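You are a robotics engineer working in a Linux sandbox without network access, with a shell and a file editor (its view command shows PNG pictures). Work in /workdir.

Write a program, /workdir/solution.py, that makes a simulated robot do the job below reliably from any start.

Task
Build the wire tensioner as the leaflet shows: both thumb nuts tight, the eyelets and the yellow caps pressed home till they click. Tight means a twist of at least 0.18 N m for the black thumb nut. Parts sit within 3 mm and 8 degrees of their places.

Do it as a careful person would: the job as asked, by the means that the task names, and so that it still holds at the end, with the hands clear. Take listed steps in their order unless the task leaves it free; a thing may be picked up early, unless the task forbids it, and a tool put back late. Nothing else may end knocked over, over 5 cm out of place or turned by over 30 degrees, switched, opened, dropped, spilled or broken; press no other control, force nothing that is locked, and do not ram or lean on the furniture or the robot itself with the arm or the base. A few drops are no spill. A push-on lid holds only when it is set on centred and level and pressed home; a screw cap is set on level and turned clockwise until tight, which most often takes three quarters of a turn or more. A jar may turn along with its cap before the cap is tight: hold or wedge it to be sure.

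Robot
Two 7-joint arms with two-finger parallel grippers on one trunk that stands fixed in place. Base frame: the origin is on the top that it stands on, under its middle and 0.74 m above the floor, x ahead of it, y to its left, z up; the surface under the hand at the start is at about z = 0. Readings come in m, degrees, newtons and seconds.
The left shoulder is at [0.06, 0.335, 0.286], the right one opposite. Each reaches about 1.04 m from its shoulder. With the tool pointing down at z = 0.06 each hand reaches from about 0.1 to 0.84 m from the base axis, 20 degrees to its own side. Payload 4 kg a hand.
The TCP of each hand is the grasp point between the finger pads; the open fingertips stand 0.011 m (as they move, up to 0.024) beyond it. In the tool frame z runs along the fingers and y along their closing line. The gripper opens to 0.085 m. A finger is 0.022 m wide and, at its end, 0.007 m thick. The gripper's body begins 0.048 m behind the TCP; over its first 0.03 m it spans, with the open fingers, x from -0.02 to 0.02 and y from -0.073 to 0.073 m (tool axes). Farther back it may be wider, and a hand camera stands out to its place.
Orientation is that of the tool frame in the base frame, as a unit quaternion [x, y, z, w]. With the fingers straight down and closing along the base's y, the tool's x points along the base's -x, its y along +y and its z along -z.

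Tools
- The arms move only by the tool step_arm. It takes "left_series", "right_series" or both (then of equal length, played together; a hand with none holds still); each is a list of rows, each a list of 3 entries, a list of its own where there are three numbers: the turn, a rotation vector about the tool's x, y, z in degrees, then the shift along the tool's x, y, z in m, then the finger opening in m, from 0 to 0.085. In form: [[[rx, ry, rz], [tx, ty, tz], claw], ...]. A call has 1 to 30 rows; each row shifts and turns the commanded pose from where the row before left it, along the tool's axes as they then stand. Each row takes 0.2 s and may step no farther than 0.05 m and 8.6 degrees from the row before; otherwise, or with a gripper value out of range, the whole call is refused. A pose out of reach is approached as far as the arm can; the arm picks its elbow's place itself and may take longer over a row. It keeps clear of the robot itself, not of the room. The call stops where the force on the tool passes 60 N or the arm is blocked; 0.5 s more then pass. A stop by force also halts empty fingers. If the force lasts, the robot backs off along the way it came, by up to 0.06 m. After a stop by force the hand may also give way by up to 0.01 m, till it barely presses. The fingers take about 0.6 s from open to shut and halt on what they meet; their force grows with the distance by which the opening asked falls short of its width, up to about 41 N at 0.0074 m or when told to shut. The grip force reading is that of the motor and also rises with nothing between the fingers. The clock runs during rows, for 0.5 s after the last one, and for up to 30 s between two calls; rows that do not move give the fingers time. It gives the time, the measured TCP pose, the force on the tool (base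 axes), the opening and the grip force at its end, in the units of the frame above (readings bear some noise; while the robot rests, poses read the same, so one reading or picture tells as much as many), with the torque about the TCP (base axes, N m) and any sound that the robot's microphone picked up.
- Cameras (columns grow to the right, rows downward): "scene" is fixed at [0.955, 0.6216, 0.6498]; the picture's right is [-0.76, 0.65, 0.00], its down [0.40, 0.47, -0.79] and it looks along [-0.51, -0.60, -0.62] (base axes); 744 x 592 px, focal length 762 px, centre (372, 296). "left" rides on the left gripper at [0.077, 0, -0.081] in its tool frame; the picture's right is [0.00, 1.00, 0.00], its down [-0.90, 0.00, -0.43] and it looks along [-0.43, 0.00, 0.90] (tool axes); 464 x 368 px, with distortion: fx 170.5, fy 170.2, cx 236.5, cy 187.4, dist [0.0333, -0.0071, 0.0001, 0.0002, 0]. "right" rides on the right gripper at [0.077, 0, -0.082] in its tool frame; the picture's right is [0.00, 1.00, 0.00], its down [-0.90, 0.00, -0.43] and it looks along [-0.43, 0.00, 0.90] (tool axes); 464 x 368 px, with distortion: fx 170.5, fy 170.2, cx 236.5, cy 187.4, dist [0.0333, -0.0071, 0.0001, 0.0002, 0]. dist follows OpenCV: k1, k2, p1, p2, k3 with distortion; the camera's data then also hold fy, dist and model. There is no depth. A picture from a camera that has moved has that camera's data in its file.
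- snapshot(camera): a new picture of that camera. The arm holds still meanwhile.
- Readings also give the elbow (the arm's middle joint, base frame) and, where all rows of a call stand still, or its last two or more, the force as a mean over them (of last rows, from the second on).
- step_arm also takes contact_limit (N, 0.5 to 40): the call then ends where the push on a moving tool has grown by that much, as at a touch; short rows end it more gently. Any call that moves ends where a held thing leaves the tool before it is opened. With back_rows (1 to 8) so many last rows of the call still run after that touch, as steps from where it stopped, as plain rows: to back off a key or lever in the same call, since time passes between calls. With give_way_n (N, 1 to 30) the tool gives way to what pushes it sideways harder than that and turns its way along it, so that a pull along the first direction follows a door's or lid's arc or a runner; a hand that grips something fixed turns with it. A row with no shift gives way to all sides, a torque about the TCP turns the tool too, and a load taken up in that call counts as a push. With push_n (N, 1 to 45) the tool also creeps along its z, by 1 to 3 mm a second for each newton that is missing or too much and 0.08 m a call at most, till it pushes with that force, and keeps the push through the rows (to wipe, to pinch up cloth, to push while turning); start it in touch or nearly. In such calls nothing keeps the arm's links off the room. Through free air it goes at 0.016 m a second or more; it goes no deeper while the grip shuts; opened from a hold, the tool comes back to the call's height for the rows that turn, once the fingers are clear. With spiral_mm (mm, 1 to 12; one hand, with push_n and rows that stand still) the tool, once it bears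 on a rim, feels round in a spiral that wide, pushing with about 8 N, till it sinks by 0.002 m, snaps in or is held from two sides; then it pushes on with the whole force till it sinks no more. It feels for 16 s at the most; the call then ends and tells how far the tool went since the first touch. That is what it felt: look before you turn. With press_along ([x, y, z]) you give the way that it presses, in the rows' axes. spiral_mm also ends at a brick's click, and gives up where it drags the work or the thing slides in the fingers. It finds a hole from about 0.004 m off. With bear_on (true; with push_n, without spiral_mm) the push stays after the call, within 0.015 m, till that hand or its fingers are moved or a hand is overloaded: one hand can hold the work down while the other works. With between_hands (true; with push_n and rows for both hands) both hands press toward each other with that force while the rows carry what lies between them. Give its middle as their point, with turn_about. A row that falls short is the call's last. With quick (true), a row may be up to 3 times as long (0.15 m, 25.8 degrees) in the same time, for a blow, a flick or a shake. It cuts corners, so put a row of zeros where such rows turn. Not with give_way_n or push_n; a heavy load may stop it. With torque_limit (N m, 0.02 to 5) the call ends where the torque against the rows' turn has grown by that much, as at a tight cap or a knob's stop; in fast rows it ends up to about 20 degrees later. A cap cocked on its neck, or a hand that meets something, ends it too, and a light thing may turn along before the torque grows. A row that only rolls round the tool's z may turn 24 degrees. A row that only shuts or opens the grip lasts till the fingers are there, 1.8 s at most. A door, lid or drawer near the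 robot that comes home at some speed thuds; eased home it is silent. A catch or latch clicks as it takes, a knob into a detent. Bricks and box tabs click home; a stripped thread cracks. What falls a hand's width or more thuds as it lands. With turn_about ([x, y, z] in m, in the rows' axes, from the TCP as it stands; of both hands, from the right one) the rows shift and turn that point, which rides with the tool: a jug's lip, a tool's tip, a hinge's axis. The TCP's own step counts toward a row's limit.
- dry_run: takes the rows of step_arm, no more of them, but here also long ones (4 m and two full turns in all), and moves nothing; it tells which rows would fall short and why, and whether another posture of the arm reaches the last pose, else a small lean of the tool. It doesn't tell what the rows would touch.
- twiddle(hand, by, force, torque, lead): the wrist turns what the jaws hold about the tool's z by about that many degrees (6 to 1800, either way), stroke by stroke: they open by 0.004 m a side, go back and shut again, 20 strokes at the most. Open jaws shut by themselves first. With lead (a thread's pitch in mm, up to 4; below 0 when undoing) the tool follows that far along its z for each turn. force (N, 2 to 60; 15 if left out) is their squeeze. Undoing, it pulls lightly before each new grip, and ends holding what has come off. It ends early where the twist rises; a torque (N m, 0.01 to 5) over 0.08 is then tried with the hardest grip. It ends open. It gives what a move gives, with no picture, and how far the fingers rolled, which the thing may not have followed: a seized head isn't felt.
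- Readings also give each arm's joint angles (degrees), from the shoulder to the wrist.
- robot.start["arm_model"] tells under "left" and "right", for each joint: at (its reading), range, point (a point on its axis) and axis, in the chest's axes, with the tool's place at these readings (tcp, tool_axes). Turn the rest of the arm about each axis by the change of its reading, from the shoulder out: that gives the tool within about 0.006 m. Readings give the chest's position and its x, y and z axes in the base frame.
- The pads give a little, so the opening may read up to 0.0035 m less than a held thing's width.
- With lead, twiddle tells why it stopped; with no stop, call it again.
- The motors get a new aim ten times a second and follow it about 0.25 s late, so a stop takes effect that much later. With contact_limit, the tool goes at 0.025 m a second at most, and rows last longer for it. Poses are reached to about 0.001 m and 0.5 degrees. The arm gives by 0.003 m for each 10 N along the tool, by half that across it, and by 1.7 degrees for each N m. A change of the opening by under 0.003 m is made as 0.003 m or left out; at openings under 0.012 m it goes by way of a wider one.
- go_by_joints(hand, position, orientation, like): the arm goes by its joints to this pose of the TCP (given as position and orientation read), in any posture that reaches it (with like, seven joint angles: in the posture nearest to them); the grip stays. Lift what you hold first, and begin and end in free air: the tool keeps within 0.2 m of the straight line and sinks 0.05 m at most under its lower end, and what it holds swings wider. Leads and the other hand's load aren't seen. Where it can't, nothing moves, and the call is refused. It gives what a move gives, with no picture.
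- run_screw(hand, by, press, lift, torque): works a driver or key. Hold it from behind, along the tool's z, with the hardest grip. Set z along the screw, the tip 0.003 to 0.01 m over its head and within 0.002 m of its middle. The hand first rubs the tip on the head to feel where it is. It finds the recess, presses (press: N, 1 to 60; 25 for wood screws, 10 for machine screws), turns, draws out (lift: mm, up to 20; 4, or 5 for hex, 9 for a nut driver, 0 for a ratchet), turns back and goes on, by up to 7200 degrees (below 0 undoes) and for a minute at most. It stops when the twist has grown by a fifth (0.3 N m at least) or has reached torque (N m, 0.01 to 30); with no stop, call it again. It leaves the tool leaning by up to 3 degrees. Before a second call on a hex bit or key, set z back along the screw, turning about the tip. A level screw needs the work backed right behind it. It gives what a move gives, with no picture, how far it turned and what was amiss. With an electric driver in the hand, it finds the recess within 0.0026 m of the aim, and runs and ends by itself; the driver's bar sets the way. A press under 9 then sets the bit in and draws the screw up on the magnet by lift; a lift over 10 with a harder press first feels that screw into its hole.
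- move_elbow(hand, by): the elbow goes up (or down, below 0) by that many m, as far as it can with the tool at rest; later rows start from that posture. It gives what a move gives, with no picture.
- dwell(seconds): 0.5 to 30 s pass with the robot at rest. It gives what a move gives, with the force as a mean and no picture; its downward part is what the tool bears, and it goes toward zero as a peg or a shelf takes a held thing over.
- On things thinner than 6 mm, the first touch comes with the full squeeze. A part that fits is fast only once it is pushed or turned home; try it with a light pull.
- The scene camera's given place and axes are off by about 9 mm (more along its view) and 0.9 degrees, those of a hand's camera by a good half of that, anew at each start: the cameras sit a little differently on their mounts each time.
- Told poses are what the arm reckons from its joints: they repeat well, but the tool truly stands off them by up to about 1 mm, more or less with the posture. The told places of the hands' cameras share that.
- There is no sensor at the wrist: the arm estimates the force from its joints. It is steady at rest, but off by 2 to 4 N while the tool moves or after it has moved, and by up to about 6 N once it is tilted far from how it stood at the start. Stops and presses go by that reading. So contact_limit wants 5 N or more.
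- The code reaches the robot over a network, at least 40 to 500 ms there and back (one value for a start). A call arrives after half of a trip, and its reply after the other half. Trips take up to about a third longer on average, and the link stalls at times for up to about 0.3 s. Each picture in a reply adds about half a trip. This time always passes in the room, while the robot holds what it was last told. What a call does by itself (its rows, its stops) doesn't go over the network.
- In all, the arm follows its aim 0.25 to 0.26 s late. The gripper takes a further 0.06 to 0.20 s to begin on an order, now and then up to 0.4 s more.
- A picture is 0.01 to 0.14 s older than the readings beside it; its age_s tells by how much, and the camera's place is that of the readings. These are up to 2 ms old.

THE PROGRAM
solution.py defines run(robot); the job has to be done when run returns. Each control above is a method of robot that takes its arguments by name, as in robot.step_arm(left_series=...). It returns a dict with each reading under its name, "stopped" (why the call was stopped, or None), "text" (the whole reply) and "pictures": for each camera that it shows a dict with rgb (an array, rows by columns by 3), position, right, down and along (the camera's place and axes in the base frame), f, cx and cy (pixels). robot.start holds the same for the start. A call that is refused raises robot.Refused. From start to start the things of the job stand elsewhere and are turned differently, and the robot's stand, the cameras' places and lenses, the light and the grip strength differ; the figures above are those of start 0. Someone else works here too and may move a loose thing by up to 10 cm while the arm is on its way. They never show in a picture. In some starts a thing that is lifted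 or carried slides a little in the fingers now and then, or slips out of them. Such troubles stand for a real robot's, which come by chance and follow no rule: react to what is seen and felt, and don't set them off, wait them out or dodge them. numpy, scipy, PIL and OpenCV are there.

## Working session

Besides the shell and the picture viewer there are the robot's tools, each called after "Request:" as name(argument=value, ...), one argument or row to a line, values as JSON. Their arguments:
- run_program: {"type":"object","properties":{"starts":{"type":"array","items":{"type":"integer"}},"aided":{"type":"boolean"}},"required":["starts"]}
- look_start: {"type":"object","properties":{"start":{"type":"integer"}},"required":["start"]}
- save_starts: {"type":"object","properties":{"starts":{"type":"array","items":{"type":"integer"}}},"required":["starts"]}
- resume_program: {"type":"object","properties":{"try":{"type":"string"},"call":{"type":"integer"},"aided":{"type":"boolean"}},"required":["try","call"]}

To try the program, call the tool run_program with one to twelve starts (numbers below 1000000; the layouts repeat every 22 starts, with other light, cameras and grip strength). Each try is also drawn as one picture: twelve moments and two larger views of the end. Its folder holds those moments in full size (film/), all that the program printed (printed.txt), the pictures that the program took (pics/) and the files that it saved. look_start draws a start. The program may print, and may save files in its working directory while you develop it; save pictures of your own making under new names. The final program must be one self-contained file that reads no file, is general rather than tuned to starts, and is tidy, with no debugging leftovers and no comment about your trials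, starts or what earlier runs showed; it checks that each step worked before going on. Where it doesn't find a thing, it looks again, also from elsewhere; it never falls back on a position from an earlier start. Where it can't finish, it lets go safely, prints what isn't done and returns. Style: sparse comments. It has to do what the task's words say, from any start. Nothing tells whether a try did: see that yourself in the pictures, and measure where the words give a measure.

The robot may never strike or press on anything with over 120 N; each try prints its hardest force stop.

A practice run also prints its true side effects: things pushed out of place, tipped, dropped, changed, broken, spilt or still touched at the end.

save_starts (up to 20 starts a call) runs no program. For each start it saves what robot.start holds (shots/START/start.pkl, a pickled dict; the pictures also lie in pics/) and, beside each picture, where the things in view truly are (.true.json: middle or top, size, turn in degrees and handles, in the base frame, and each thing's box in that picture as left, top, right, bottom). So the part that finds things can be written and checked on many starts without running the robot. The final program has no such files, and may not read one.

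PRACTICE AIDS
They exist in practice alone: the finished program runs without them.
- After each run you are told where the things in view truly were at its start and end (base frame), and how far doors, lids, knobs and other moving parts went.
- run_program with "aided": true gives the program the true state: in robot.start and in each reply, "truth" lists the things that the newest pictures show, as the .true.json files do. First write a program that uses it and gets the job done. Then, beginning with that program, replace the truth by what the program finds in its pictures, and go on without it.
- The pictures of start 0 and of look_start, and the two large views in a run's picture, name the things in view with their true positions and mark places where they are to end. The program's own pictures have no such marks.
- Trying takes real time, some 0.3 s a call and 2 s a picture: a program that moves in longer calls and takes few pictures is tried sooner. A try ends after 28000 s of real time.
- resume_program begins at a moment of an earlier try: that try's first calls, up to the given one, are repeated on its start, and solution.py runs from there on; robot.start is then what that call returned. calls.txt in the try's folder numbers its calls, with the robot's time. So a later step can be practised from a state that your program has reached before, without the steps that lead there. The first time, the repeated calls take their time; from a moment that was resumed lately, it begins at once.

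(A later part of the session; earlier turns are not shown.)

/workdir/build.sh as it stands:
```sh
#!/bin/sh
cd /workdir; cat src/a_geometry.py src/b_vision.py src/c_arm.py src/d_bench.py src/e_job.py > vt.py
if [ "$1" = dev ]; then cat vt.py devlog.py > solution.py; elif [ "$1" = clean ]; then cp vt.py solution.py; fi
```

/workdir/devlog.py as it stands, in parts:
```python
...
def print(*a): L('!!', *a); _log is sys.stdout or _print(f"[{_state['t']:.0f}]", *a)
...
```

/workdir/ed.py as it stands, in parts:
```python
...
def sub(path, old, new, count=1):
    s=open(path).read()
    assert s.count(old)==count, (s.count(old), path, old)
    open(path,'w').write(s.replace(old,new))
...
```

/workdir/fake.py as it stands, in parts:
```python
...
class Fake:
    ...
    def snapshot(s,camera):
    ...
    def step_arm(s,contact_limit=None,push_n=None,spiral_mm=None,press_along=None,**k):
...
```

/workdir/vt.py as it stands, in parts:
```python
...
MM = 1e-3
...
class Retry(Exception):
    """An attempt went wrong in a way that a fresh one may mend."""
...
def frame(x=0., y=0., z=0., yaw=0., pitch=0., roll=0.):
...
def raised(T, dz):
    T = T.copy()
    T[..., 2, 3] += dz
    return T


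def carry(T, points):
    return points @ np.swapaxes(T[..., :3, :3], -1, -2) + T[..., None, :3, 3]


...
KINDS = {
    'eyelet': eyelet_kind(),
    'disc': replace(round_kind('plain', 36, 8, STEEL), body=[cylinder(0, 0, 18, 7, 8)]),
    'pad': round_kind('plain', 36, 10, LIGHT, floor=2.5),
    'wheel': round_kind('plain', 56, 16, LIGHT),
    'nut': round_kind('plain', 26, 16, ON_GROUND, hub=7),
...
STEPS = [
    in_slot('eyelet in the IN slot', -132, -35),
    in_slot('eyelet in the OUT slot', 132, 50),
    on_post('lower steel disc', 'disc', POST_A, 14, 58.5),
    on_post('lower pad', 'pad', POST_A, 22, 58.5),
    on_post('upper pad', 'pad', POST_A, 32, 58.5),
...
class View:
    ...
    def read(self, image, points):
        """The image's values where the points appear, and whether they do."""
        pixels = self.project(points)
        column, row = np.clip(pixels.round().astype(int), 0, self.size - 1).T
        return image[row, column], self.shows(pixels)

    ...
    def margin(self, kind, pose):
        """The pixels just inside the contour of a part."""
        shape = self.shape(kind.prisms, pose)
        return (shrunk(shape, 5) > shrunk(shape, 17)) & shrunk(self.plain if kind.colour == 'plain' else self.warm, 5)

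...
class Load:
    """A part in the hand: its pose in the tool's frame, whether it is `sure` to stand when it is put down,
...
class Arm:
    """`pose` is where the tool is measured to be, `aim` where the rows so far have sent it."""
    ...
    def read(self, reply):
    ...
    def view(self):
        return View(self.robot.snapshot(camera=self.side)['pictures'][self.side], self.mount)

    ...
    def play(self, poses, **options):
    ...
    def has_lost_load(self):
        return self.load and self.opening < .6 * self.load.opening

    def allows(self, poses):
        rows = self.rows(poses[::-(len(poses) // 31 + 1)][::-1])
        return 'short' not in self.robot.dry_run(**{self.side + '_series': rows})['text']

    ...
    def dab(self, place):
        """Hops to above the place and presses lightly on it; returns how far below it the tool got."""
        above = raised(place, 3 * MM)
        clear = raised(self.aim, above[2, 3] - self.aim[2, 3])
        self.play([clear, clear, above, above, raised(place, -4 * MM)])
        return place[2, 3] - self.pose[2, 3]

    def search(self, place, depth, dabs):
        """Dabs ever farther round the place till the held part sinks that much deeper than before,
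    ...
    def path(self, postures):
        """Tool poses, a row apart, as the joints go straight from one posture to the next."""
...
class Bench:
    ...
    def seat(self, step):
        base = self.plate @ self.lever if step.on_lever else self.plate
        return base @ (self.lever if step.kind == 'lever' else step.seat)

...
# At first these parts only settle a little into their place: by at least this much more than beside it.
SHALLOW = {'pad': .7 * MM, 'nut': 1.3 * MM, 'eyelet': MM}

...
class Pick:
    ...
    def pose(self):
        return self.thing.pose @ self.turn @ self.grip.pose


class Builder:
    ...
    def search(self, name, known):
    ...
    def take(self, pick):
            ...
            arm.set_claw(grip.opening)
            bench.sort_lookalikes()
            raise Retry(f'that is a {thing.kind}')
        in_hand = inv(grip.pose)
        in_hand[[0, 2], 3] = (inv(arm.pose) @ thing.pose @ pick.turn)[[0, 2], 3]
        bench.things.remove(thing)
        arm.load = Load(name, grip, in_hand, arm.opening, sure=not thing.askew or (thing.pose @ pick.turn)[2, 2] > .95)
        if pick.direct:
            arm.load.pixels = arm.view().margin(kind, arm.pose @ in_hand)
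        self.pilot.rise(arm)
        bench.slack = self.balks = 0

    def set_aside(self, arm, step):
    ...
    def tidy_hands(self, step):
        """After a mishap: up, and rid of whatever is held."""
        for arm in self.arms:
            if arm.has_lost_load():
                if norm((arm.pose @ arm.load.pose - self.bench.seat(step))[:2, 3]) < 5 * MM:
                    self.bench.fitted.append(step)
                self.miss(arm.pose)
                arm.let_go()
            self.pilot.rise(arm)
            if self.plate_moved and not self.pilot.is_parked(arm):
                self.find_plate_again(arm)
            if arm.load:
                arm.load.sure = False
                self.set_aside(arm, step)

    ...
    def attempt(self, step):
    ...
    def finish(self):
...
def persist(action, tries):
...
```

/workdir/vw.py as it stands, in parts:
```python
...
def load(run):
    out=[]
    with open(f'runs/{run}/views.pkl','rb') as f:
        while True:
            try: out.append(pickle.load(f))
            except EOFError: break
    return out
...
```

```bash
cd /workdir; cat > x11.py <<'E'


# ---- experiment: look at the state after the dabs
def run(robot):
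    s = robot.start
    print({k: s[k] for k in s if k.startswith('left') or k == 'time'})
    print(s['text'])
    print([(x['name'], x['centre'], x['tilt']) for x in robot.snapshot(camera='left').get('truth', ()) if 'nut' in x['name'] or 'wheel' in x['name'] or 'plate' in x['name']])
    print([(x['name'], x['centre'], x['tilt']) for x in robot.snapshot(camera='scene').get('truth', ()) if 'nut' in x['name'] or 'wheel' in x['name'] or 'plate' in x['name']])
    op = 0
    for dz in [.002] * 8 + [-.002] * 8:
        r = robot.step_arm(left_series=[[[0, 0, 0], [0, 0, -dz], op]] + [[[0, 0, 0], [0, 0, 0], op]] * 2)
        print(dz, r['left_position'], r['left_ft_force'], r['left_wrist_torque'], r['left_opening'], [t for t in r['text'].split('\n') if 'heard' in t])
E
cat vt.py x11.py > solution.py; sed -n '425,445p' runs/049_start209/calls.txt | tr '\n' ';'; ls runs/049_start209/pics | grep -E "^(3[6-9]|4[0-5])._.*png"
```

```text
425 731.6 s step_arm;426 733.3 s step_arm;427 735.0 s step_arm;428 736.6 s step_arm;429 737.5 s step_arm;430 739.2 s step_arm;431 740.0 s step_arm;432 740.3 s dry_run;433 741.6 s step_arm;434 741.8 s snapshot;435 742.1 s dry_run;436 743.2 s step_arm;437 744.1 s step_arm;438 745.0 s step_arm;439 745.2 s dry_run;440 748.9 s step_arm;441 749.1 s snapshot;442 749.4 s dry_run;443 752.3 s step_arm;444 752.5 s snapshot;445 752.8 s dry_run;360_left.png
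365_left.png
371_left.png
384_left.png
405_left.png
415_left.png
423_left.png
427_left.png
432_left.png
436_left.png
```

Request:
resume_program(
  try="049_start209",
  call=428,
  aided=true,
)

```text
start 209: the program ran to its end; ended at 758 s after 18 calls; force stops 0; side effects: wt nut is still touched; picture: runs/050_start209/film.png
truly, at the start (base frame, m): tensioner plate middle [0.45, 0.055, 0.029], turned -180.0 degrees; steel pressure disc middle [0.514, -0.15, 0.004], turned -68.0 degrees; white wiper pad middle [0.675, 0.058, 0.005], turned -124.0 degrees; white wiper pad middle [0.66, -0.077, 0.005], turned -31.0 degrees; steel pressure disc middle [0.698, 0.207, 0.004], turned -180.0 degrees; tension wheel middle [0.554, -0.077, 0.008], turned -6.0 degrees; orange dancer arm middle [0.16, 0.168, 0.016], turned -150.0 degrees; pink guide pulley middle [0.251, 0.094, 0.006], turned -50.0 degrees; pink guide pulley middle [0.194, 0.001, 0.006], turned -73.0 degrees; black thumb nut middle [0.754, 0.009, 0.008], turned 72.0 degrees; black thumb nut middle [0.822, 0.099, 0.008], turned -39.0 degrees; yellow retaining cap middle [0.25, -0.058, 0.007], turned -165.0 degrees; yellow retaining cap middle [0.33, 0.24, 0.007], turned 75.0 degrees; yellow retaining cap middle [0.39, 0.157, 0.007], turned -174.0 degrees; red wire eyelet middle [0.427, 0.222, 0.007], turned 111.0 degrees; red wire eyelet middle [0.627, -0.156, 0.007], turned 51.0 degrees
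truly, at the end (base frame, m): tensioner plate middle [0.454, 0.051, 0.029], turned -179.0 degrees; steel pressure disc middle [0.529, 0.086, 0.018], turned -37.0 degrees; white wiper pad middle [0.528, 0.087, 0.037], turned -59.0 degrees; white wiper pad middle [0.528, 0.086, 0.027], turned -17.0 degrees; steel pressure disc middle [0.528, 0.086, 0.046], turned 165.0 degrees; tension wheel middle [0.467, 0.021, 0.022], turned 8.0 degrees; orange dancer arm middle [0.16, 0.168, 0.016], turned -150.0 degrees; pink guide pulley middle [0.251, 0.094, 0.006], turned -50.0 degrees; pink guide pulley middle [0.194, 0.001, 0.006], turned -73.0 degrees; black thumb nut middle [0.529, 0.087, 0.058], turned -24.0 degrees; black thumb nut middle [0.467, 0.021, 0.045], turned -165.0 degrees; yellow retaining cap middle [0.25, -0.058, 0.007], turned -165.0 degrees; yellow retaining cap middle [0.33, 0.24, 0.007], turned 75.0 degrees; yellow retaining cap middle [0.39, 0.157, 0.007], turned -174.0 degrees; red wire eyelet middle [0.323, -0.001, 0.023], turned 1.0 degrees; red wire eyelet middle [0.586, 0.088, 0.023], turned -179.0 degrees
 about the tool's z of": [230.0, -220.0]}
time: 736.6
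left_position: [0.4598, 0.024, 0.0633]
left_orientation: [0.965, -0.26, -0.004, -0.002]
left_ft_force: [-10.3, 2.0, 6.4]
left_wrist_torque: [0.05, 0.06, 0.22]
left_opening: 0.0252
left_grasp_force: 30.7
left_joint angles: [45.7, 42.9, 13.5, 93.0, -12.6, 46.2, 3.3]
left_elbow: [0.2652, 0.1281, 0.593]
right_position: [0.392, -0.3355, 0.3297]
right_orientation: [1.0, -0.002, -0.001, 0.002]
right_ft_force: [-1.1, 1.1, -0.7]
right_wrist_torque: [-0.31, -0.18, 0.06]
right_opening: 0.0489
right_grasp_force: 0.0
right_joint angles: [30.5, 3.0, 33.6, 99.7, -1.5, 77.9, 3.3]
right_elbow: [0.0859, -0.322, 0.7061]
left joints allow a turn about the tool's z of: [230.0, -220.0]
chest position: [-0.0, -0.0002, 0.2857]
chest axes: [[1.0, 0.0, 0.0001], [0.0, 1.0, 0.0], [-0.0001, 0.0, 1.0]]
[('tensioner plate', [0.449, 0.053, 0.029], 0), ('tension wheel', [0.461, 0.023, 0.022], 0), ('black thumb nut', [0.524, 0.089, 0.058], 0), ('black thumb nut', [0.461, 0.023, 0.045], 0)]
[('tensioner plate', [0.449, 0.053, 0.029], 0), ('tension wheel', [0.461, 0.023, 0.022], 0), ('black thumb nut', [0.524, 0.089, 0.058], 0), ('black thumb nut', [0.461, 0.023, 0.045], 0)]
0.002 [0.4599, 0.024, 0.0633] [-8.9, 1.4, 2.5] [-0.04, 0.1, 0.22] 0.0252 []
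0.002 [0.4599, 0.024, 0.0633] [-7.8, 0.5, -1.5] [-0.07, 0.06, 0.22] 0.0252 []
0.002 [0.4599, 0.0239, 0.0633] [-6.7, -0.2, -5.4] [-0.07, 0.07, 0.24] 0.0252 []
0.002 [0.4611, 0.0243, 0.0631] [-4.7, -0.9, -9.4] [-0.06, -0.12, 0.01] 0.0252 []
0.002 [0.4648, 0.0245, 0.0653] [-0.7, 0.9, -14.7] [-0.31, 0.18, 0.01] 0.0252 []
0.002 [0.4645, 0.0249, 0.0672] [-0.2, -0.3, -15.0] [-0.16, -0.13, -0.08] 0.0256 []
0.002 [0.4649, 0.0242, 0.0695] [-0.1, -0.1, -15.4] [-0.09, 0.11, -0.14] 0.0256 []
0.002 [0.4647, 0.0248, 0.0716] [-0.5, 0.1, -15.5] [-0.31, 0.02, -0.07] 0.0256 []
-0.002 [0.4651, 0.0244, 0.0707] [0.9, -0.8, -13.6] [-0.22, 0.09, -0.24] 0.0256 []
-0.002 [0.4651, 0.024, 0.0688] [1.2, -1.5, -12.2] [-0.07, -0.1, 0.01] 0.0256 []
-0.002 [0.465, 0.0236, 0.0678] [-0.2, -1.9, -9.9] [0.16, -0.16, 0.05] 0.0256 []
-0.002 [0.4648, 0.0231, 0.0668] [-0.8, -3.5, -7.9] [0.23, -0.34, 0.0] 0.0256 []
-0.002 [0.4649, 0.0224, 0.0658] [-1.8, -4.9, -7.7] [0.17, -0.41, 0.07] 0.0256 []
-0.002 [0.4647, 0.0217, 0.0637] [-0.9, -5.8, -6.4] [0.08, -0.21, 0.08] 0.0252 []
-0.002 [0.4647, 0.0217, 0.0635] [-1.7, -5.4, -4.4] [0.03, -0.19, 0.07] 0.0256 []
-0.002 [0.4648, 0.0217, 0.0635] [-2.9, -4.0, -0.1] [-0.01, -0.17, 0.08] 0.0256 []
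```

```bash
cd /workdir; python - <<'E'
s=open('x9h.py').read()
open('x12.py','w').write(s.split("    start['pictures']")[0]+'''    start['pictures'] = {c: robot.snapshot(camera=c)['pictures'][c] for c in ('left',)}
    robot.start = start
    arm = Arm(robot, 'left'); arm.claw = 0
    def truth(): return [(x['name'][-5:], x['centre']) for x in robot.snapshot(camera='left').get('truth', ()) if 'nut' in x['name'] or 'wheel' in x['name']]
    entry = raised(arm.pose, -4 * MM)
    print('start', (arm.pose[:3, 3] * 1e3).round(1), arm.force, truth())
    beside = arm.dab(entry @ frame(y=5 * MM))
    print('beside', round(beside * 1e3, 1), (arm.pose[:3, 3] * 1e3).round(1), arm.force, truth())
    place = raised(entry, -beside)
    for k in range(5):
        x, y = .8 * MM * np.sqrt(k) * np.array([np.cos(2.4 * k), np.sin(2.4 * k)])
        s = arm.dab(frame(x, y) @ place)
        print(k, round(s * 1e3, 1), (arm.pose[:3, 3] * 1e3).round(1), arm.force, truth())
        start = arm.pose
        arm.play([raised(start, 5 * MM)])
        print('   pull', ((arm.pose - start)[:3, 3] * 1e3).round(1), arm.force)
''')
E
cat vt.py x12.py > solution.py; python -c "import solution"
```

```text
(no output)
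```

Request:
resume_program(
  try="049_start209",
  call=397,
  aided=true,
)

```text
start 209: the program ran to its end; ended at 701 s after 19 calls; force stops 0; side effects: wt nut is still touched; picture: runs/051_start209/film.png
truly, at the start (base frame, m): tensioner plate middle [0.45, 0.055, 0.029], turned -180.0 degrees; steel pressure disc middle [0.514, -0.15, 0.004], turned -68.0 degrees; white wiper pad middle [0.675, 0.058, 0.005], turned -124.0 degrees; white wiper pad middle [0.66, -0.077, 0.005], turned -31.0 degrees; steel pressure disc middle [0.698, 0.207, 0.004], turned -180.0 degrees; tension wheel middle [0.554, -0.077, 0.008], turned -6.0 degrees; orange dancer arm middle [0.16, 0.168, 0.016], turned -150.0 degrees; pink guide pulley middle [0.251, 0.094, 0.006], turned -50.0 degrees; pink guide pulley middle [0.194, 0.001, 0.006], turned -73.0 degrees; black thumb nut middle [0.754, 0.009, 0.008], turned 72.0 degrees; black thumb nut middle [0.822, 0.099, 0.008], turned -39.0 degrees; yellow retaining cap middle [0.25, -0.058, 0.007], turned -165.0 degrees; yellow retaining cap middle [0.33, 0.24, 0.007], turned 75.0 degrees; yellow retaining cap middle [0.39, 0.157, 0.007], turned -174.0 degrees; red wire eyelet middle [0.427, 0.222, 0.007], turned 111.0 degrees; red wire eyelet middle [0.627, -0.156, 0.007], turned 51.0 degrees
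truly, at the end (base frame, m): tensioner plate middle [0.448, 0.053, 0.029], turned 180.0 degrees; steel pressure disc middle [0.524, 0.087, 0.018], turned -38.0 degrees; white wiper pad middle [0.523, 0.087, 0.037], turned -60.0 degrees; white wiper pad middle [0.523, 0.087, 0.027], turned -18.0 degrees; steel pressure disc middle [0.523, 0.087, 0.046], turned 164.0 degrees; tension wheel middle [0.46, 0.023, 0.022], turned 12.0 degrees; orange dancer arm middle [0.16, 0.168, 0.016], turned -150.0 degrees; pink guide pulley middle [0.251, 0.094, 0.006], turned -50.0 degrees; pink guide pulley middle [0.194, 0.001, 0.006], turned -73.0 degrees; black thumb nut middle [0.524, 0.087, 0.058], turned -25.0 degrees; black thumb nut middle [0.46, 0.023, 0.05], turned -164.0 degrees; yellow retaining cap middle [0.25, -0.058, 0.007], turned -165.0 degrees; yellow retaining cap middle [0.33, 0.24, 0.007], turned 75.0 degrees; yellow retaining cap middle [0.39, 0.157, 0.007], turned -174.0 degrees; red wire eyelet middle [0.316, 0.004, 0.023], turned -1.0 degrees; red wire eyelet middle [0.581, 0.087, 0.023], turned 180.0 degrees
start [460.6  22.7  68.5] [-1.3 -0.5 -0.4] [('wheel', [0.461, 0.024, 0.022]), ('b nut', [0.525, 0.09, 0.058]), ('b nut', [0.46, 0.024, 0.051])]
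beside 0.5 [458.6  17.9  64. ] [-3.8  1.1  5.2] [('wheel', [0.461, 0.024, 0.022]), ('b nut', [0.525, 0.09, 0.058]), ('b nut', [0.458, 0.019, 0.046])]
0 1.8 [462.   22.4  62.2] [-3.3  1.6  4.9] [('wheel', [0.461, 0.024, 0.022]), ('b nut', [0.524, 0.088, 0.058]), ('b nut', [0.461, 0.023, 0.045])]
   pull [0.  0.1 4.2] [-1.8  0.7  0.9]
1 1.6 [461.   23.1  62.4] [-0.7  1.4  4. ] [('wheel', [0.461, 0.024, 0.022]), ('b nut', [0.524, 0.088, 0.058]), ('b nut', [0.46, 0.024, 0.045])]
   pull [ 0.3 -0.2  5. ] [-1.4  0.7  0.4]
2 1.9 [460.8  22.   62.1] [-2.7  3.8  4.7] [('wheel', [0.46, 0.022, 0.022]), ('b nut', [0.524, 0.087, 0.058]), ('b nut', [0.46, 0.022, 0.045])]
   pull [0.8 0.2 4.4] [-2.   0.5  0.5]
3 1.0 [460.9  22.6  63. ] [-4.7  0.2  6.1] [('wheel', [0.46, 0.023, 0.022]), ('b nut', [0.524, 0.087, 0.058]), ('b nut', [0.461, 0.023, 0.045])]
   pull [0.6 0.4 3.8] [-1.8  1.  -0.8]
4 1.1 [460.   22.5  62.9] [0.4 0.5 2.8] [('wheel', [0.46, 0.023, 0.022]), ('b nut', [0.524, 0.087, 0.058]), ('b nut', [0.46, 0.022, 0.045])]
   pull [0.  0.  5.3] [-1.3  0.4 -1.6]
```

```bash
cd /workdir; cat > t_dabs.py <<'E'
import glob, re, numpy as np
from collections import defaultdict
R=defaultdict(list)
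for f in sorted(glob.glob('runs/0[2-4]*/log.txt')):
    step=None
    for l in open(f):
        m=re.search(r'STEP (.*) real',l)
        if m: step=m.group(1)
        m=re.search(r'    search (True|False) (.*)',l)
        if m and step:
            d=[tuple(map(float,re.split('[,:/]',x))) for x in m.group(2).split()]
            R[step].append((f[5:-8],m.group(1),d))
for step in R:
    if 'nut' in step or 'pad' in step or 'eyelet' in step:
        fin=np.array([d[-1][2] for f,ok,d in R[step] if ok=='True' and len(d)>1]); bes=np.array([d[0][2] for f,ok,d in R[step]])
        print(step,len(R[step]),'final',np.percentile(fin,[0,5,25,50,100]).round(1),'beside',np.percentile(bes,[0,5,50,95,100]).round(1),'n',np.bincount([min(len(d)-1,9) for f,ok,d in R[step]]))
        for f,ok,d in R[step]:
            if len(d)>2 and ('nut' in step or len(d)>6 or ok=='False'): print('   ',f,ok,' '.join(f'{x[2]:.1f}' for x in d))
E
python t_dabs.py
```

```text
eyelet in the IN slot 77 final [1.  1.2 1.5 1.8 2.9] beside [-2.5 -1.   0.1  1.1  5. ] n [ 0 57  5  4  2  0  0  0  0  9]
    023_start0 True 0.2 0.7 -0.9 0.9 0.2 -1.6 0.4 -1.5 -1.4 1.1 -1.7 0.7 -1.2 -1.4 0.9 -1.1 -1.3 -0.6 -1.1 0.5 -0.9 -1.0 1.6
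    023_start12 False -2.5 -2.3 -2.2 -2.3 -2.2 -2.2 -2.2 -2.1 -2.2 -2.1 -2.2 -2.2 -2.1 -2.2 -2.1 -2.1 -2.2 -2.0 -2.2 -2.1 -2.1 -2.3 -2.0 -2.2 -2.2 -2.1 -2.3 -2.3 -2.3 -2.4
    023_start12 True 0.3 0.3 1.3 -0.0 1.1 -0.4 -0.2 1.3 -0.3 -0.1 0.1 -0.2 1.7
    023_start16 True 0.3 0.3 0.6 -0.6 0.8 -1.0 -0.9 0.5 -1.1 0.6 -0.7 -0.8 0.8 -0.7 -0.3 -0.7 -0.7 1.5
    023_start2 True 0.5 0.1 0.1 0.3 0.1 0.8 -1.9 -0.3 0.4 -1.4 -1.8 -1.2 -1.3 1.4
    037_start118 True 0.7 0.1 0.1 0.2 0.3 0.2 0.4 0.3 0.4 0.5 0.6 1.2
    037_start118 True -0.1 0.3 0.3 0.3 0.2 0.3 0.4 0.2 0.3 0.2 0.2 0.5 0.3 0.5 0.3 0.3 0.5 0.3 0.4 0.3 0.6 0.5 0.2 0.5 1.2
    037_start118 True -0.3 -0.2 0.1 0.2 0.2 0.4 0.3 0.3 0.3 0.5 0.5 0.7 0.6 0.6 0.4 0.7 0.7 0.6 0.9 1.0
    037_start118 True -0.2 0.0 0.1 0.1 0.0 0.5 0.2 0.4 0.3 0.4 0.5 2.4
eyelet in the OUT slot 96 final [1.  1.2 1.5 1.7 2.9] beside [-4.3 -3.4  0.1  1.6  3. ] n [ 2 54  6  4  0  4  1  2  0 23]
    023_start0 True 0.7 0.3 1.2 0.6 1.2 0.4 -0.3 1.4
    023_start0 False -3.4 -3.4 -3.5 -3.5 -3.5 -3.5 -3.4 -3.7 -3.0 -2.9 -3.0 -2.9 -2.7 -2.9 -2.7 -2.7 -2.7 -2.6 -2.8 -2.7 -2.8 -3.2 -3.0 -2.9 -2.9 -2.8 -3.2 -3.1 -3.1 -3.1
    023_start0 True 0.1 -0.2 0.5 -0.7 0.6 -0.9 -0.9 0.7 -0.8 0.5 -0.3 -0.6 1.3 -0.3 -0.6 0.6 -0.5 1.6
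    023_start10 True 0.1 0.6 -0.1 0.4 0.5 -0.7 0.7 -0.9 -0.8 -0.8 -1.0 0.1 -0.6 -0.3 -0.5 -0.5 0.9 -0.4 -0.1 -0.2 -0.0 1.2 0.1 -0.0 0.1 0.1 0.9 0.1 0.3 2.0
    023_start2 True -0.2 -0.3 0.5 -1.5 0.4 -1.7 -1.7 0.3 -1.6 -0.2 -1.2 -1.5 0.6 -1.3 -1.2 -0.3 -1.1 -1.0 -1.0 -1.1 0.5 -0.7 -0.7 -0.5 -0.4 1.7
    023_start5 False 0.3 0.2 0.2 0.1 -1.1 0.1 -1.2 -1.8 -1.1 -1.9 -1.8 0.5 -2.1 -1.8 -1.7 -1.9 -1.0 -1.9 -1.8 0.4 -1.6 -1.7 -2.0 -1.7 0.2 -1.5 -1.7 -0.9 -1.2 -1.4
    023_start5 True 0.5 0.3 0.9 -0.9 -0.9 1.0 -1.0 0.7 -0.7 -0.6 1.5
    023_start7 False -3.6 -3.7 -3.6 -3.6 -3.7 -3.5 -3.7 -3.5 -3.5 -3.7 -3.5 -3.6 -3.7 -3.4 -3.7 -3.5 -3.5 -3.5 -3.2 -3.4 -3.3 -3.2 -3.5 -3.3 -3.5 -3.4 -3.0 -3.5 -3.3 -3.1
    023_start7 False -4.3 -4.4 -4.2 -4.2 -4.3 -4.1 -4.3 -4.1 -4.0 -4.2 -4.0 -4.1 -4.1 -3.9 -4.2 -3.9 -4.0 -4.2 -3.9 -3.4 -3.2 -3.0 -3.4 -3.2 -3.3 -3.8 -3.2 -3.8 -3.5 -3.5
    023_start7 False -0.2 -0.9 -0.1 -1.7 0.4 -1.3 -1.0 0.3 -1.9 -1.7 0.2 -1.4 -0.0 -1.4 -1.3 0.7 -1.4 -1.1 -1.1 -1.3 -0.3 -1.3 -1.1 -0.8 -0.9 -0.9 -0.9 -0.7 -0.7 -0.7
    023_start7 False -3.6 -3.6 -3.4 -3.1 -3.1 -3.2 -3.4 -3.3 -3.2 -3.4 -3.1 -3.4 -3.4 -3.2 -3.5 -3.3 -3.0 -3.6 -3.3 -3.5 -3.4 -3.3 -3.5 -3.2 -3.3 -3.5 -3.2 -3.8 -3.4 -3.4
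    023_start7 False -3.2 -3.3 -3.2 -3.3 -3.3 -3.1 -3.3 -3.2 -3.2 -3.4 -3.1 -3.3 -3.3 -3.1 -3.4 -3.2 -3.2 -3.4 -3.0 -3.4 -3.2 -3.0 -3.4 -3.0 -3.2 -3.3 -2.9 -3.3 -2.9 -3.1
    023_start7 False -3.0 -3.1 -3.0 -3.0 -3.1 -2.9 -3.1 -3.0 -2.9 -3.2 -2.9 -3.1 -3.1 -2.9 -3.2 -2.9 -3.0 -3.2 -2.7 -3.0 -3.0 -2.8 -3.2 -2.9 -2.9 -3.1 -2.7 -3.3 -3.0 -3.0
    023_start7 True 0.1 0.1 -0.2 -1.1 0.8 -0.7 -1.1 1.3
    023_start7 False -3.4 -3.5 -3.4 -3.4 -3.5 -3.3 -3.5 -3.4 -3.3 -3.5 -3.3 -3.5 -3.4 -3.3 -3.6 -3.3 -3.4 -3.5 -3.3 -3.6 -3.5 -3.3 -3.5 -3.3 -3.6 -3.7 -3.2 -3.6 -3.2 -3.3
    023_start7 False -3.3 -3.3 -3.3 -3.3 -3.4 -3.2 -3.4 -3.3 -3.3 -3.4 -3.1 -3.3 -3.3 -3.0 -3.5 -3.3 -3.3 -3.6 -3.3 -3.4 -3.3 -3.1 -3.5 -3.2 -3.4 -3.6 -2.9 -3.6 -3.2 -3.2
    023_start7 False -4.3 -3.2 -3.1 -3.2 -3.2 -3.1 -3.2 -3.1 -3.1 -3.3 -3.0 -3.2 -3.2 -2.9 -3.2 -3.0 -3.0 -3.3 -2.8 -3.1 -3.0 -2.8 -3.2 -2.9 -3.1 -3.3 -2.8 -3.4 -3.1 -2.9
    023_start7 False -3.3 -3.3 -3.2 -3.3 -3.3 -3.1 -3.2 -3.1 -3.1 -3.2 -3.0 -3.2 -3.2 -2.9 -3.5 -2.9 -2.9 -3.2 -3.1 -3.4 -3.1 -2.9 -3.2 -2.9 -3.2 -3.2 -2.6 -3.0 -3.1 -2.8
    023_start7 False -3.4 -3.4 -3.3 -3.4 -3.4 -3.3 -3.5 -3.4 -3.3 -3.5 -3.2 -3.4 -3.5 -3.2 -3.6 -3.4 -3.4 -3.6 -3.3 -3.6 -3.5 -3.3 -3.7 -3.3 -3.4 -3.6 -3.2 -3.8 -3.5 -3.4
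    023_start7 False -3.8 -3.8 -3.7 -3.7 -3.8 -3.6 -3.6 -3.5 -3.4 -3.6 -3.4 -3.5 -3.5 -3.3 -3.5 -3.4 -3.4 -3.6 -3.2 -3.5 -3.5 -3.3 -3.6 -3.3 -3.4 -3.6 -3.2 -3.8 -3.5 -3.5
    023_start7 True 0.4 0.5 0.8 -1.5 0.3 0.8 -1.3 -0.4 -1.2 -1.0 0.9 -0.8 -0.8 0.8 -0.4 0.3 -0.6 -0.4 1.5
    023_start7 False -2.8 -2.9 -2.7 -2.8 -2.9 -2.7 -2.7 -2.6 -2.6 -2.8 -2.6 -2.7 -2.7 -2.6 -2.8 -2.6 -2.6 -2.8 -2.5 -2.8 -2.7 -2.5 -2.9 -2.6 -2.7 -3.0 -2.3 -2.8 -2.6 -2.6
    028_start51 True 0.6 0.3 0.3 0.4 0.3 0.4 2.0
    037_start128 True 1.2 0.1 0.3 0.2 0.2 0.2 0.3 0.6 0.5 0.4 0.9 0.7 1.0
    039_start133 True 0.9 -0.2 -0.1 0.2 0.3 0.3 0.4 0.5 0.5 0.5 0.6 2.5
    040_start161 True 0.6 0.1 0.1 0.4 0.1 0.5 0.5 0.4 0.8 0.6 0.9 1.0 0.8 1.3 1.5 1.3 1.5 1.6 1.5 1.9 1.8 2.0 2.1 2.0 2.9
lower pad 67 final [1.  1.2 1.4 1.5 2.6] beside [-0.4 -0.3  0.1  0.6  3.7] n [ 0 62  2  2  1]
upper pad 66 final [1.  1.2 1.4 1.5 1.8] beside [-0.8 -0.2  0.1  0.6  2.3] n [ 0 62  2  2]
thumb nut over the discs 65 final [2.2 2.4 2.5 2.6 2.9] beside [-5.2 -0.2  0.2  0.5  0.8] n [ 0 62  0  0  1  0  0  0  0  2]
    031_start74 True 0.1 0.2 0.6 0.8 2.6
    031_start74 False -4.6 0.1 0.0 0.0 -0.1 0.0 0.0 0.3 0.0 0.0 0.0 0.3 0.2 -0.1 -0.1 0.1 -0.1 -0.1 0.0 -0.2 0.0 0.2 0.2 0.1 0.0 -0.1 0.1 0.1 0.1 -0.2 -0.4
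    031_start74 False -5.2 -0.1 -0.1 -0.1 -0.1 -0.4 -0.1 0.0 0.2 0.0 -0.2 0.0 -0.3 0.0 0.1 0.0 0.2 -0.2 -0.1 0.2 0.0 0.0 0.2 0.3 -0.7 -0.8 -0.1 -0.1 -0.2 -1.0 -0.5
thumb nut over the wheel 62 final [1.6 1.7 1.8 2.  2.4] beside [-0.4 -0.1  0.2  0.7  1.6] n [ 0 61  0  0  0  0  0  0  0  1]
    031_start65 True 0.1 1.2 1.1 0.9 0.5 0.7 0.2 0.1 0.2 0.4 -0.9 0.6 -0.4 -0.9 1.7
```

```bash
cd /workdir; cat > e15.py <<'E'
from ed import *
sub(J, "'nut': 1.3 * MM", "'nut': MM")
sub(A, '''    def allows(self, poses):
''', '''    def is_caught(self):
        """Whether the held part stays behind at a light pull; the pull is then taken back."""
        start, force = self.pose, self.force[2]
        self.play([raised(start, 5 * MM)])
        caught = self.pose[2, 3] - start[2, 3] < 2 * MM and force - self.force[2] > 5
        if caught:
            self.play([start])
        return caught

    def allows(self, poses):
''')
sub(J, '''            arm.load.pixels = arm.view().margin(kind, arm.pose @ in_hand)
''', '''            arm.load.pixels = arm.view().margin(kind, arm.pose @ in_hand)
        if arm.is_caught():
            raise Retry(f'the {name} is stuck fast')
''')
sub(J, '''            if arm.has_lost_load():
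                if norm((arm.pose @ arm.load.pose - self.bench.seat(step))[:2, 3]) < 5 * MM:
''', '''            if arm.load and (arm.has_lost_load() or arm.is_caught()):
                if norm((arm.pose @ arm.load.pose - self.bench.seat(step))[:2, 3]) < 8 * MM:
''')
E
python e15.py; ./build.sh; python - <<'E'
s=open('/workdir/x9h.py').read()
open('/workdir/x13.py','w').write(s+'''
    b = Builder(robot); arm = b.arms[0]; step = STEPS[8]
    b.bench.plate, b.bench.fitted = frame(.45, .055, 0, 180), STEPS[:8]
    b.clicked = STEPS[:2]
    grip = KINDS['nut'].fitting[0]
    arm.load, arm.claw = Load('nut', grip, inv(grip.pose), arm.opening, True), 0
    b.tidy_hands(step)
    print('fitted', len(b.bench.fitted), 'load', arm.load)
    persist(b.get_bearings, 3)
    for step in STEPS[8:11]:
        print(step.name, persist(lambda: b.attempt(step), 6))
    b.finish()
''')
E
cat vt.py devlog.py x13.py > solution.py; python -c "import solution"; cat endcrop.py; python endcrop.py 049_start199 049_start204 049_start206
```

```text
import cv2,glob,sys,numpy as np
ims=[]
for r in sys.argv[1:]:
    f=sorted(glob.glob(f'/workdir/runs/{r}/film/*.png'))[-1]; im=cv2.imread(f)
    b,g,rr=[im[...,i].astype(int) for i in range(3)]
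    m=((b>g*1.3)&(b>rr*1.8)).astype(np.uint8); m=cv2.morphologyEx(m,cv2.MORPH_OPEN,np.ones((5,5)))
    n,l,st,c=cv2.connectedComponentsWithStats(cv2.dilate(m,np.ones((9,9)))); k=1+st[1:,4].argmax(); x,y,w,h=st[k,:4]
    s=max(w,h)//2+22; cx,cy=x+w//2,y+h//2-8
    crop=cv2.getRectSubPix(im,(2*int(s),2*int(s)),(float(cx),float(cy))); crop=cv2.resize(crop,(480,480),interpolation=cv2.INTER_CUBIC)
    cv2.putText(crop,r,(4,18),0,.6,(0,255,255),2); ims.append(crop)
while len(ims)%3: ims.append(ims[0]*0)
cv2.imwrite('/workdir/m.png',np.vstack([np.hstack(ims[i:i+3]) for i in range(0,len(ims),3)]))
```

Request:
resume_program(
  try="049_start209",
  call=428,
  aided=true,
)

```text
start 209: the program ran to its end; ended at 1069 s after 127 calls; force stops 0; side effects: none; picture: runs/052_start209/film.png
truly, at the start (base frame, m): tensioner plate middle [0.45, 0.055, 0.029], turned -180.0 degrees; steel pressure disc middle [0.514, -0.15, 0.004], turned -68.0 degrees; white wiper pad middle [0.675, 0.058, 0.005], turned -124.0 degrees; white wiper pad middle [0.66, -0.077, 0.005], turned -31.0 degrees; steel pressure disc middle [0.698, 0.207, 0.004], turned -180.0 degrees; tension wheel middle [0.554, -0.077, 0.008], turned -6.0 degrees; orange dancer arm middle [0.16, 0.168, 0.016], turned -150.0 degrees; pink guide pulley middle [0.251, 0.094, 0.006], turned -50.0 degrees; pink guide pulley middle [0.194, 0.001, 0.006], turned -73.0 degrees; black thumb nut middle [0.754, 0.009, 0.008], turned 72.0 degrees; black thumb nut middle [0.822, 0.099, 0.008], turned -39.0 degrees; yellow retaining cap middle [0.25, -0.058, 0.007], turned -165.0 degrees; yellow retaining cap middle [0.33, 0.24, 0.007], turned 75.0 degrees; yellow retaining cap middle [0.39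, 0.157, 0.007], turned -174.0 degrees; red wire eyelet middle [0.427, 0.222, 0.007], turned 111.0 degrees; red wire eyelet middle [0.627, -0.156, 0.007], turned 51.0 degrees
truly, at the end (base frame, m): tensioner plate middle [0.449, 0.053, 0.029], turned -180.0 degrees; steel pressure disc middle [0.524, 0.088, 0.018], turned -38.0 degrees; white wiper pad middle [0.524, 0.088, 0.037], turned -59.0 degrees; white wiper pad middle [0.524, 0.088, 0.027], turned -18.0 degrees; steel pressure disc middle [0.524, 0.088, 0.046], turned 165.0 degrees; tension wheel middle [0.461, 0.023, 0.022], turned 8.0 degrees; orange dancer arm middle [0.364, 0.041, 0.028], turned 125.0 degrees; pink guide pulley middle [0.419, 0.095, 0.02], turned -65.0 degrees; pink guide pulley middle [0.194, 0.001, 0.006], turned -73.0 degrees; black thumb nut middle [0.524, 0.089, 0.058], turned -24.0 degrees; black thumb nut middle [0.461, 0.023, 0.039], turned -161.0 degrees; yellow retaining cap middle [0.25, -0.058, 0.007], turned -165.0 degrees; yellow retaining cap middle [0.33, 0.24, 0.007], turned 75.0 degrees; yellow retaining cap middle [0.39, 0.157, 0.007], turned -174.0 degrees; red wire eyelet middle [0.317, 0.003, 0.023], turned 0.0 degrees; red wire eyelet middle [0.581, 0.089, 0.023], turned -180.0 degrees
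[743] fitted 9 load None
[991] thumb nut over the wheel True
[1038] dancer arm True
[1064] pulley on the plate True
```

View /workdir/m.png

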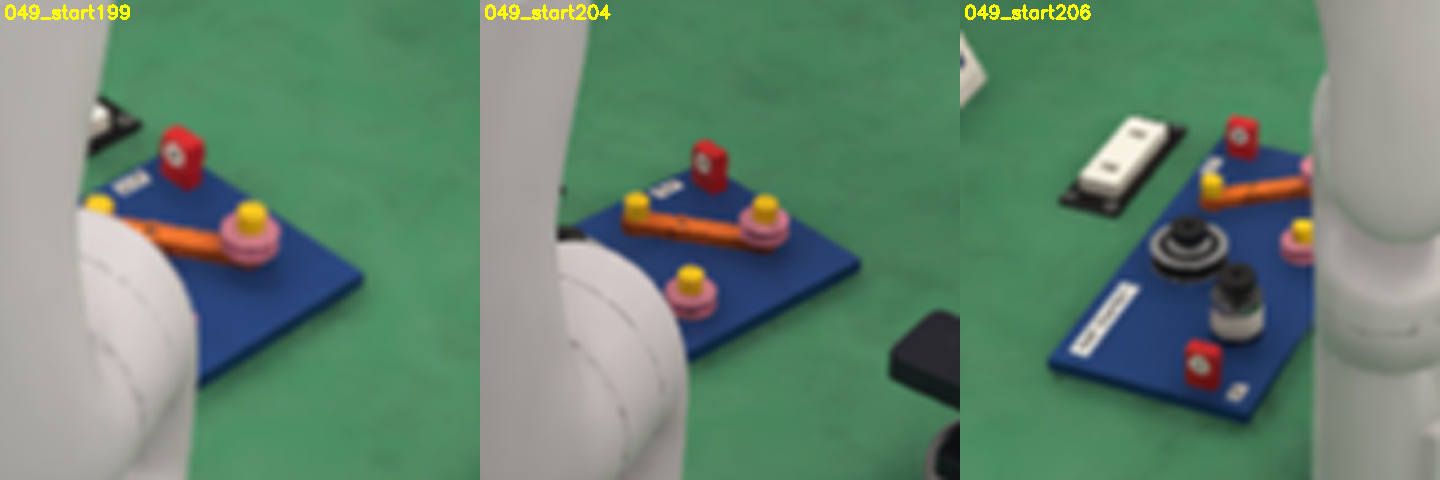

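```bash
cd /workdir; for r in 199 204 206; do ls runs/049_start$r/pics/*.png | sed 's,.*/,,' | sort -n | tail -4 | tr '\n' ' '; echo; done
```

```text
668_right.png 673_left.png 678_left.png 682_left.png 
619_left.png 636_left.png 641_left.png 645_left.png 
723_right.png 740_right.png 745_right.png 749_right.png 
```

```bash
cd /workdir; cat > lastpics.py <<'E'
import sys, glob, cv2, numpy as np, os
ims=[]
for r in sys.argv[1:]:
    fs=sorted(glob.glob(f'/workdir/runs/{r}/pics/*.png'), key=lambda f:int(os.path.basename(f).split('_')[0]))
    im=cv2.imread(fs[-1]); im=cv2.resize(im,None,fx=1.4,fy=1.4,interpolation=cv2.INTER_CUBIC); cv2.putText(im,r,(4,18),0,.6,(0,255,255),2); ims.append(im)
while len(ims)%3: ims.append(ims[0]*0)
cv2.imwrite('/workdir/m.png',np.vstack([np.hstack(ims[i:i+3]) for i in range(0,len(ims),3)]))
E
python lastpics.py 049_start199 049_start204 049_start206
```

```text
(no output)
```

View /workdir/m.png

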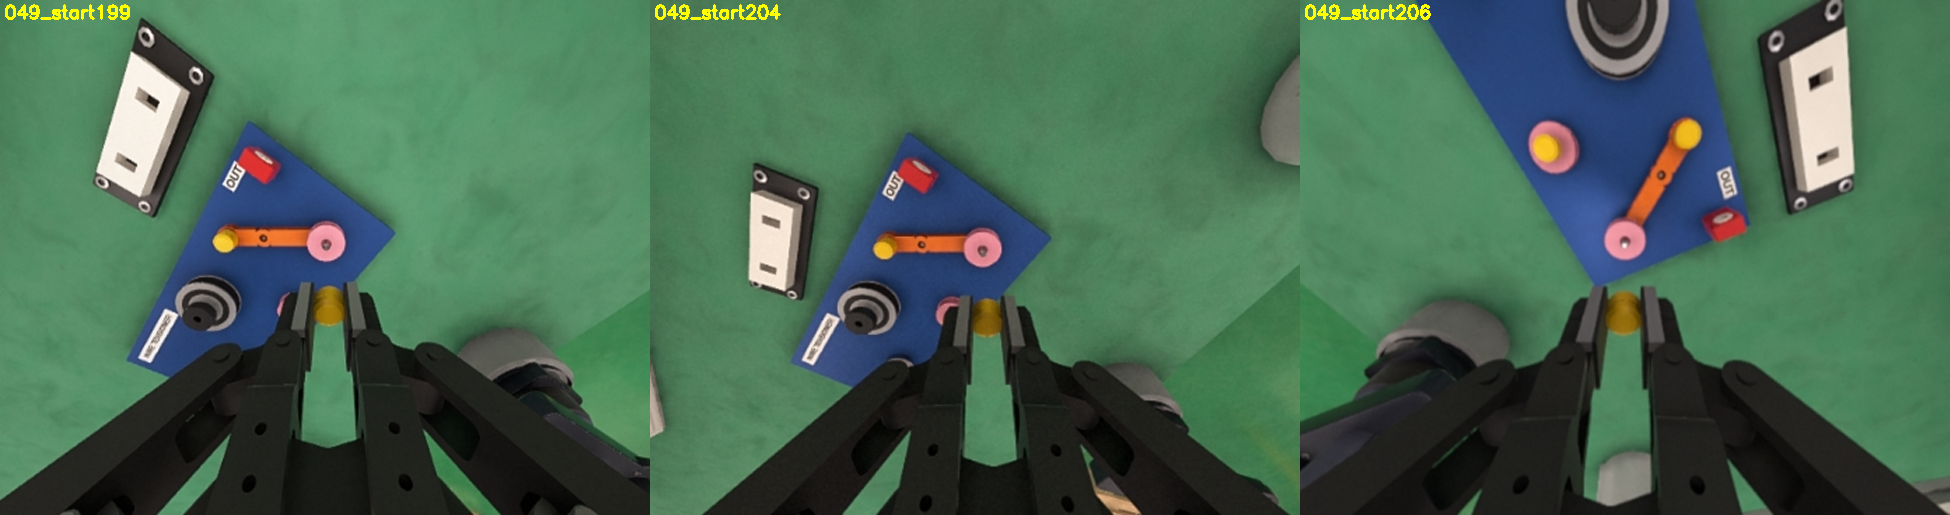

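```bash
cd /workdir; cat > latecrop.py <<'E'
import cv2,glob,sys,numpy as np
rows=[]
for r in sys.argv[1:]:
    ims=[]
    for f in sorted(glob.glob(f'/workdir/runs/{r}/film/*.png'))[-5:-1]:
        im=cv2.imread(f)
        b,g,rr=[im[...,i].astype(int) for i in range(3)]
        m=((b>g*1.3)&(b>rr*1.8)).astype(np.uint8); m=cv2.morphologyEx(m,cv2.MORPH_OPEN,np.ones((5,5)))
        n,l,st,c=cv2.connectedComponentsWithStats(cv2.dilate(m,np.ones((15,15))))
        if n<2: ims.append(np.zeros((400,400,3),np.uint8)); continue
        k=1+st[1:,4].argmax(); x,y,w,h=st[k,:4]
        s=max(w,h,140)//2+22; cx,cy=x+w//2,y+h//2-8
        crop=cv2.getRectSubPix(im,(2*int(s),2*int(s)),(float(cx),float(cy))); crop=cv2.resize(crop,(400,400),interpolation=cv2.INTER_CUBIC)
        cv2.putText(crop,r+' '+f.split('_')[-1][:-4],(4,18),0,.6,(0,255,255),2); ims.append(crop)
    rows.append(np.hstack(ims))
cv2.imwrite('/workdir/m.png',np.vstack(rows))
E
python latecrop.py 049_start199 049_start204
```

```text
(no output)
```

View /workdir/m.png

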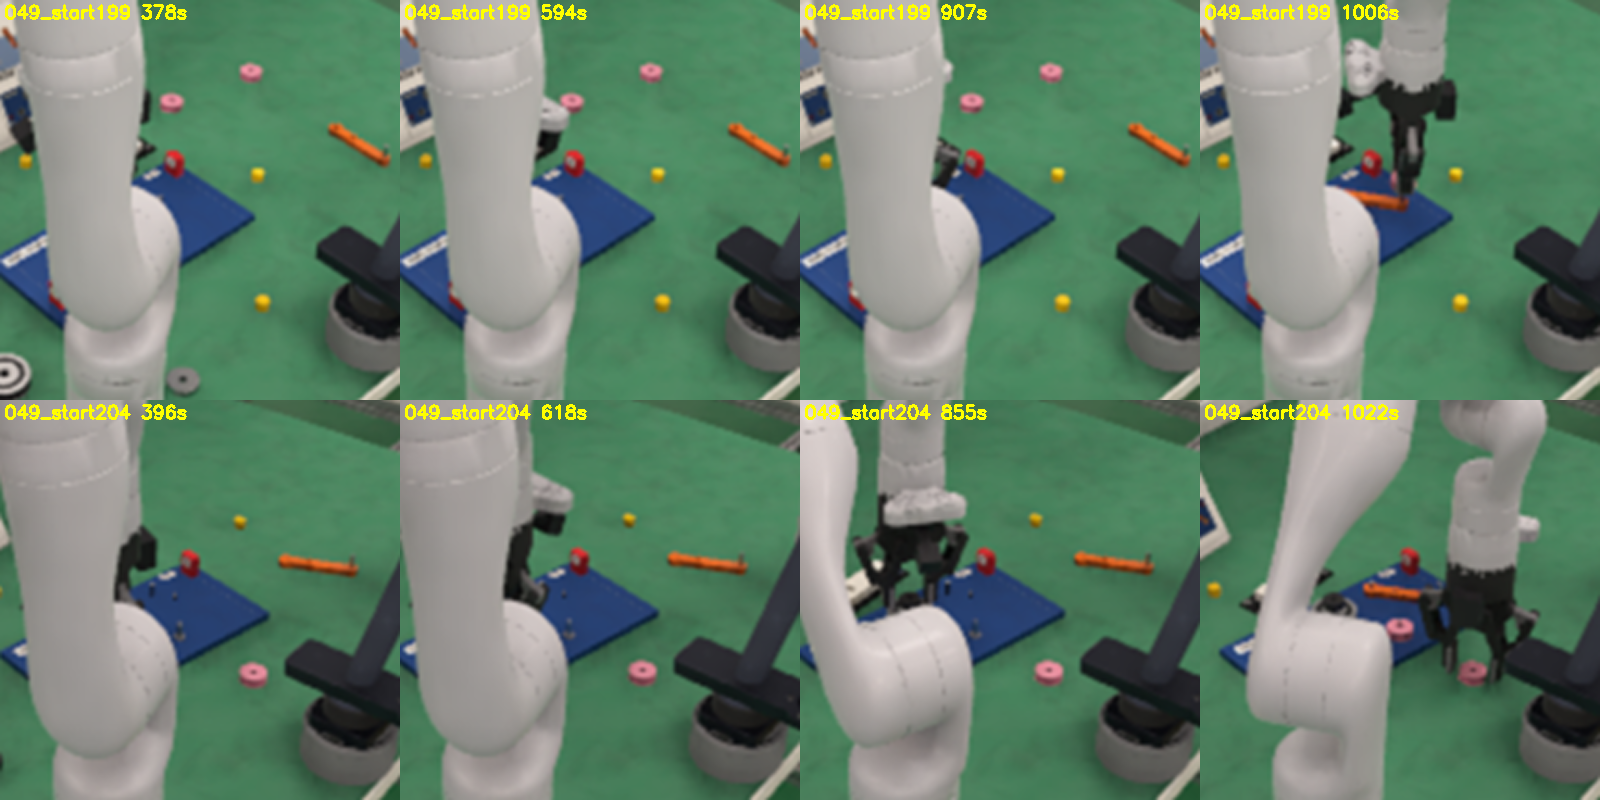

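```bash
cd /workdir; cat runs/049_start199/pics/682_left.json | head -c 600; cat > postcrop.py <<'E'
"""postcrop.py RUN x y yaw [RUN x y yaw ...]: the latest wrist pictures that show post A / the IN eyelet / the caps"""
import sys, glob, cv2, json, os, numpy as np
from vt import frame, carry
rows=[]; a=sys.argv[1:]
for r,x,y,yaw in zip(a[::4],a[1::4],a[2::4],a[3::4]):
    P=frame(float(x),float(y),0,float(yaw)); ims=[]
    fs=sorted([f for f in glob.glob(f'/workdir/runs/{r}/pics/*.png') if 'scene' not in f], key=lambda f:-int(os.path.basename(f).split('_')[0]))
    for p,n in (((-.075,-.035,.045),3),((.03,-.042,.03),1)):
        q=carry(P,np.array([p]))[0]; k=0
        for f in fs:
            j=json.load(open(f[:-3]+'json')); j=j.get('camera',j)
            d=q-np.array(j['position']); z=d@np.array(j['along'])
            if z<.05 or z>.3: continue
            u=j['cx']+j['f']*(d@np.array(j['right']))/z; v=j['cy']+j['f']*(d@np.array(j['down']))/z
            if not(40<u<424 and 35<v<215): continue
            c=cv2.getRectSubPix(cv2.imread(f),(130,130),(float(u),float(v))); c=cv2.resize(c,(390,390),interpolation=cv2.INTER_CUBIC)
            cv2.putText(c,r+' '+os.path.basename(f)[:-4],(4,18),0,.55,(0,255,255),2); ims.append(c); k+=1
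            if k==n: break
    while len(ims)<4: ims.append(np.zeros((390,390,3),np.uint8))
    rows.append(np.hstack(ims))
cv2.imwrite('/workdir/m.png',np.vstack(rows))
E
python postcrop.py 049_start199 .295 .1 -90 049_start204 .3 -.022 -102
```

```text
{"position": [0.3168, -0.0746, 0.2211], "right": [-0.8076, -0.5896, 0.0049], "down": [-0.5299, 0.7294, 0.4325], "along": [-0.2585, 0.3467, -0.9016], "f": 170.5, "cx": 236.5, "cy": 187.4, "fy": 170.2, "dist": [0.0333, -0.0071, 0.0001, 0.0002, 0], "model": "radial", "age_s": 0.033}
```

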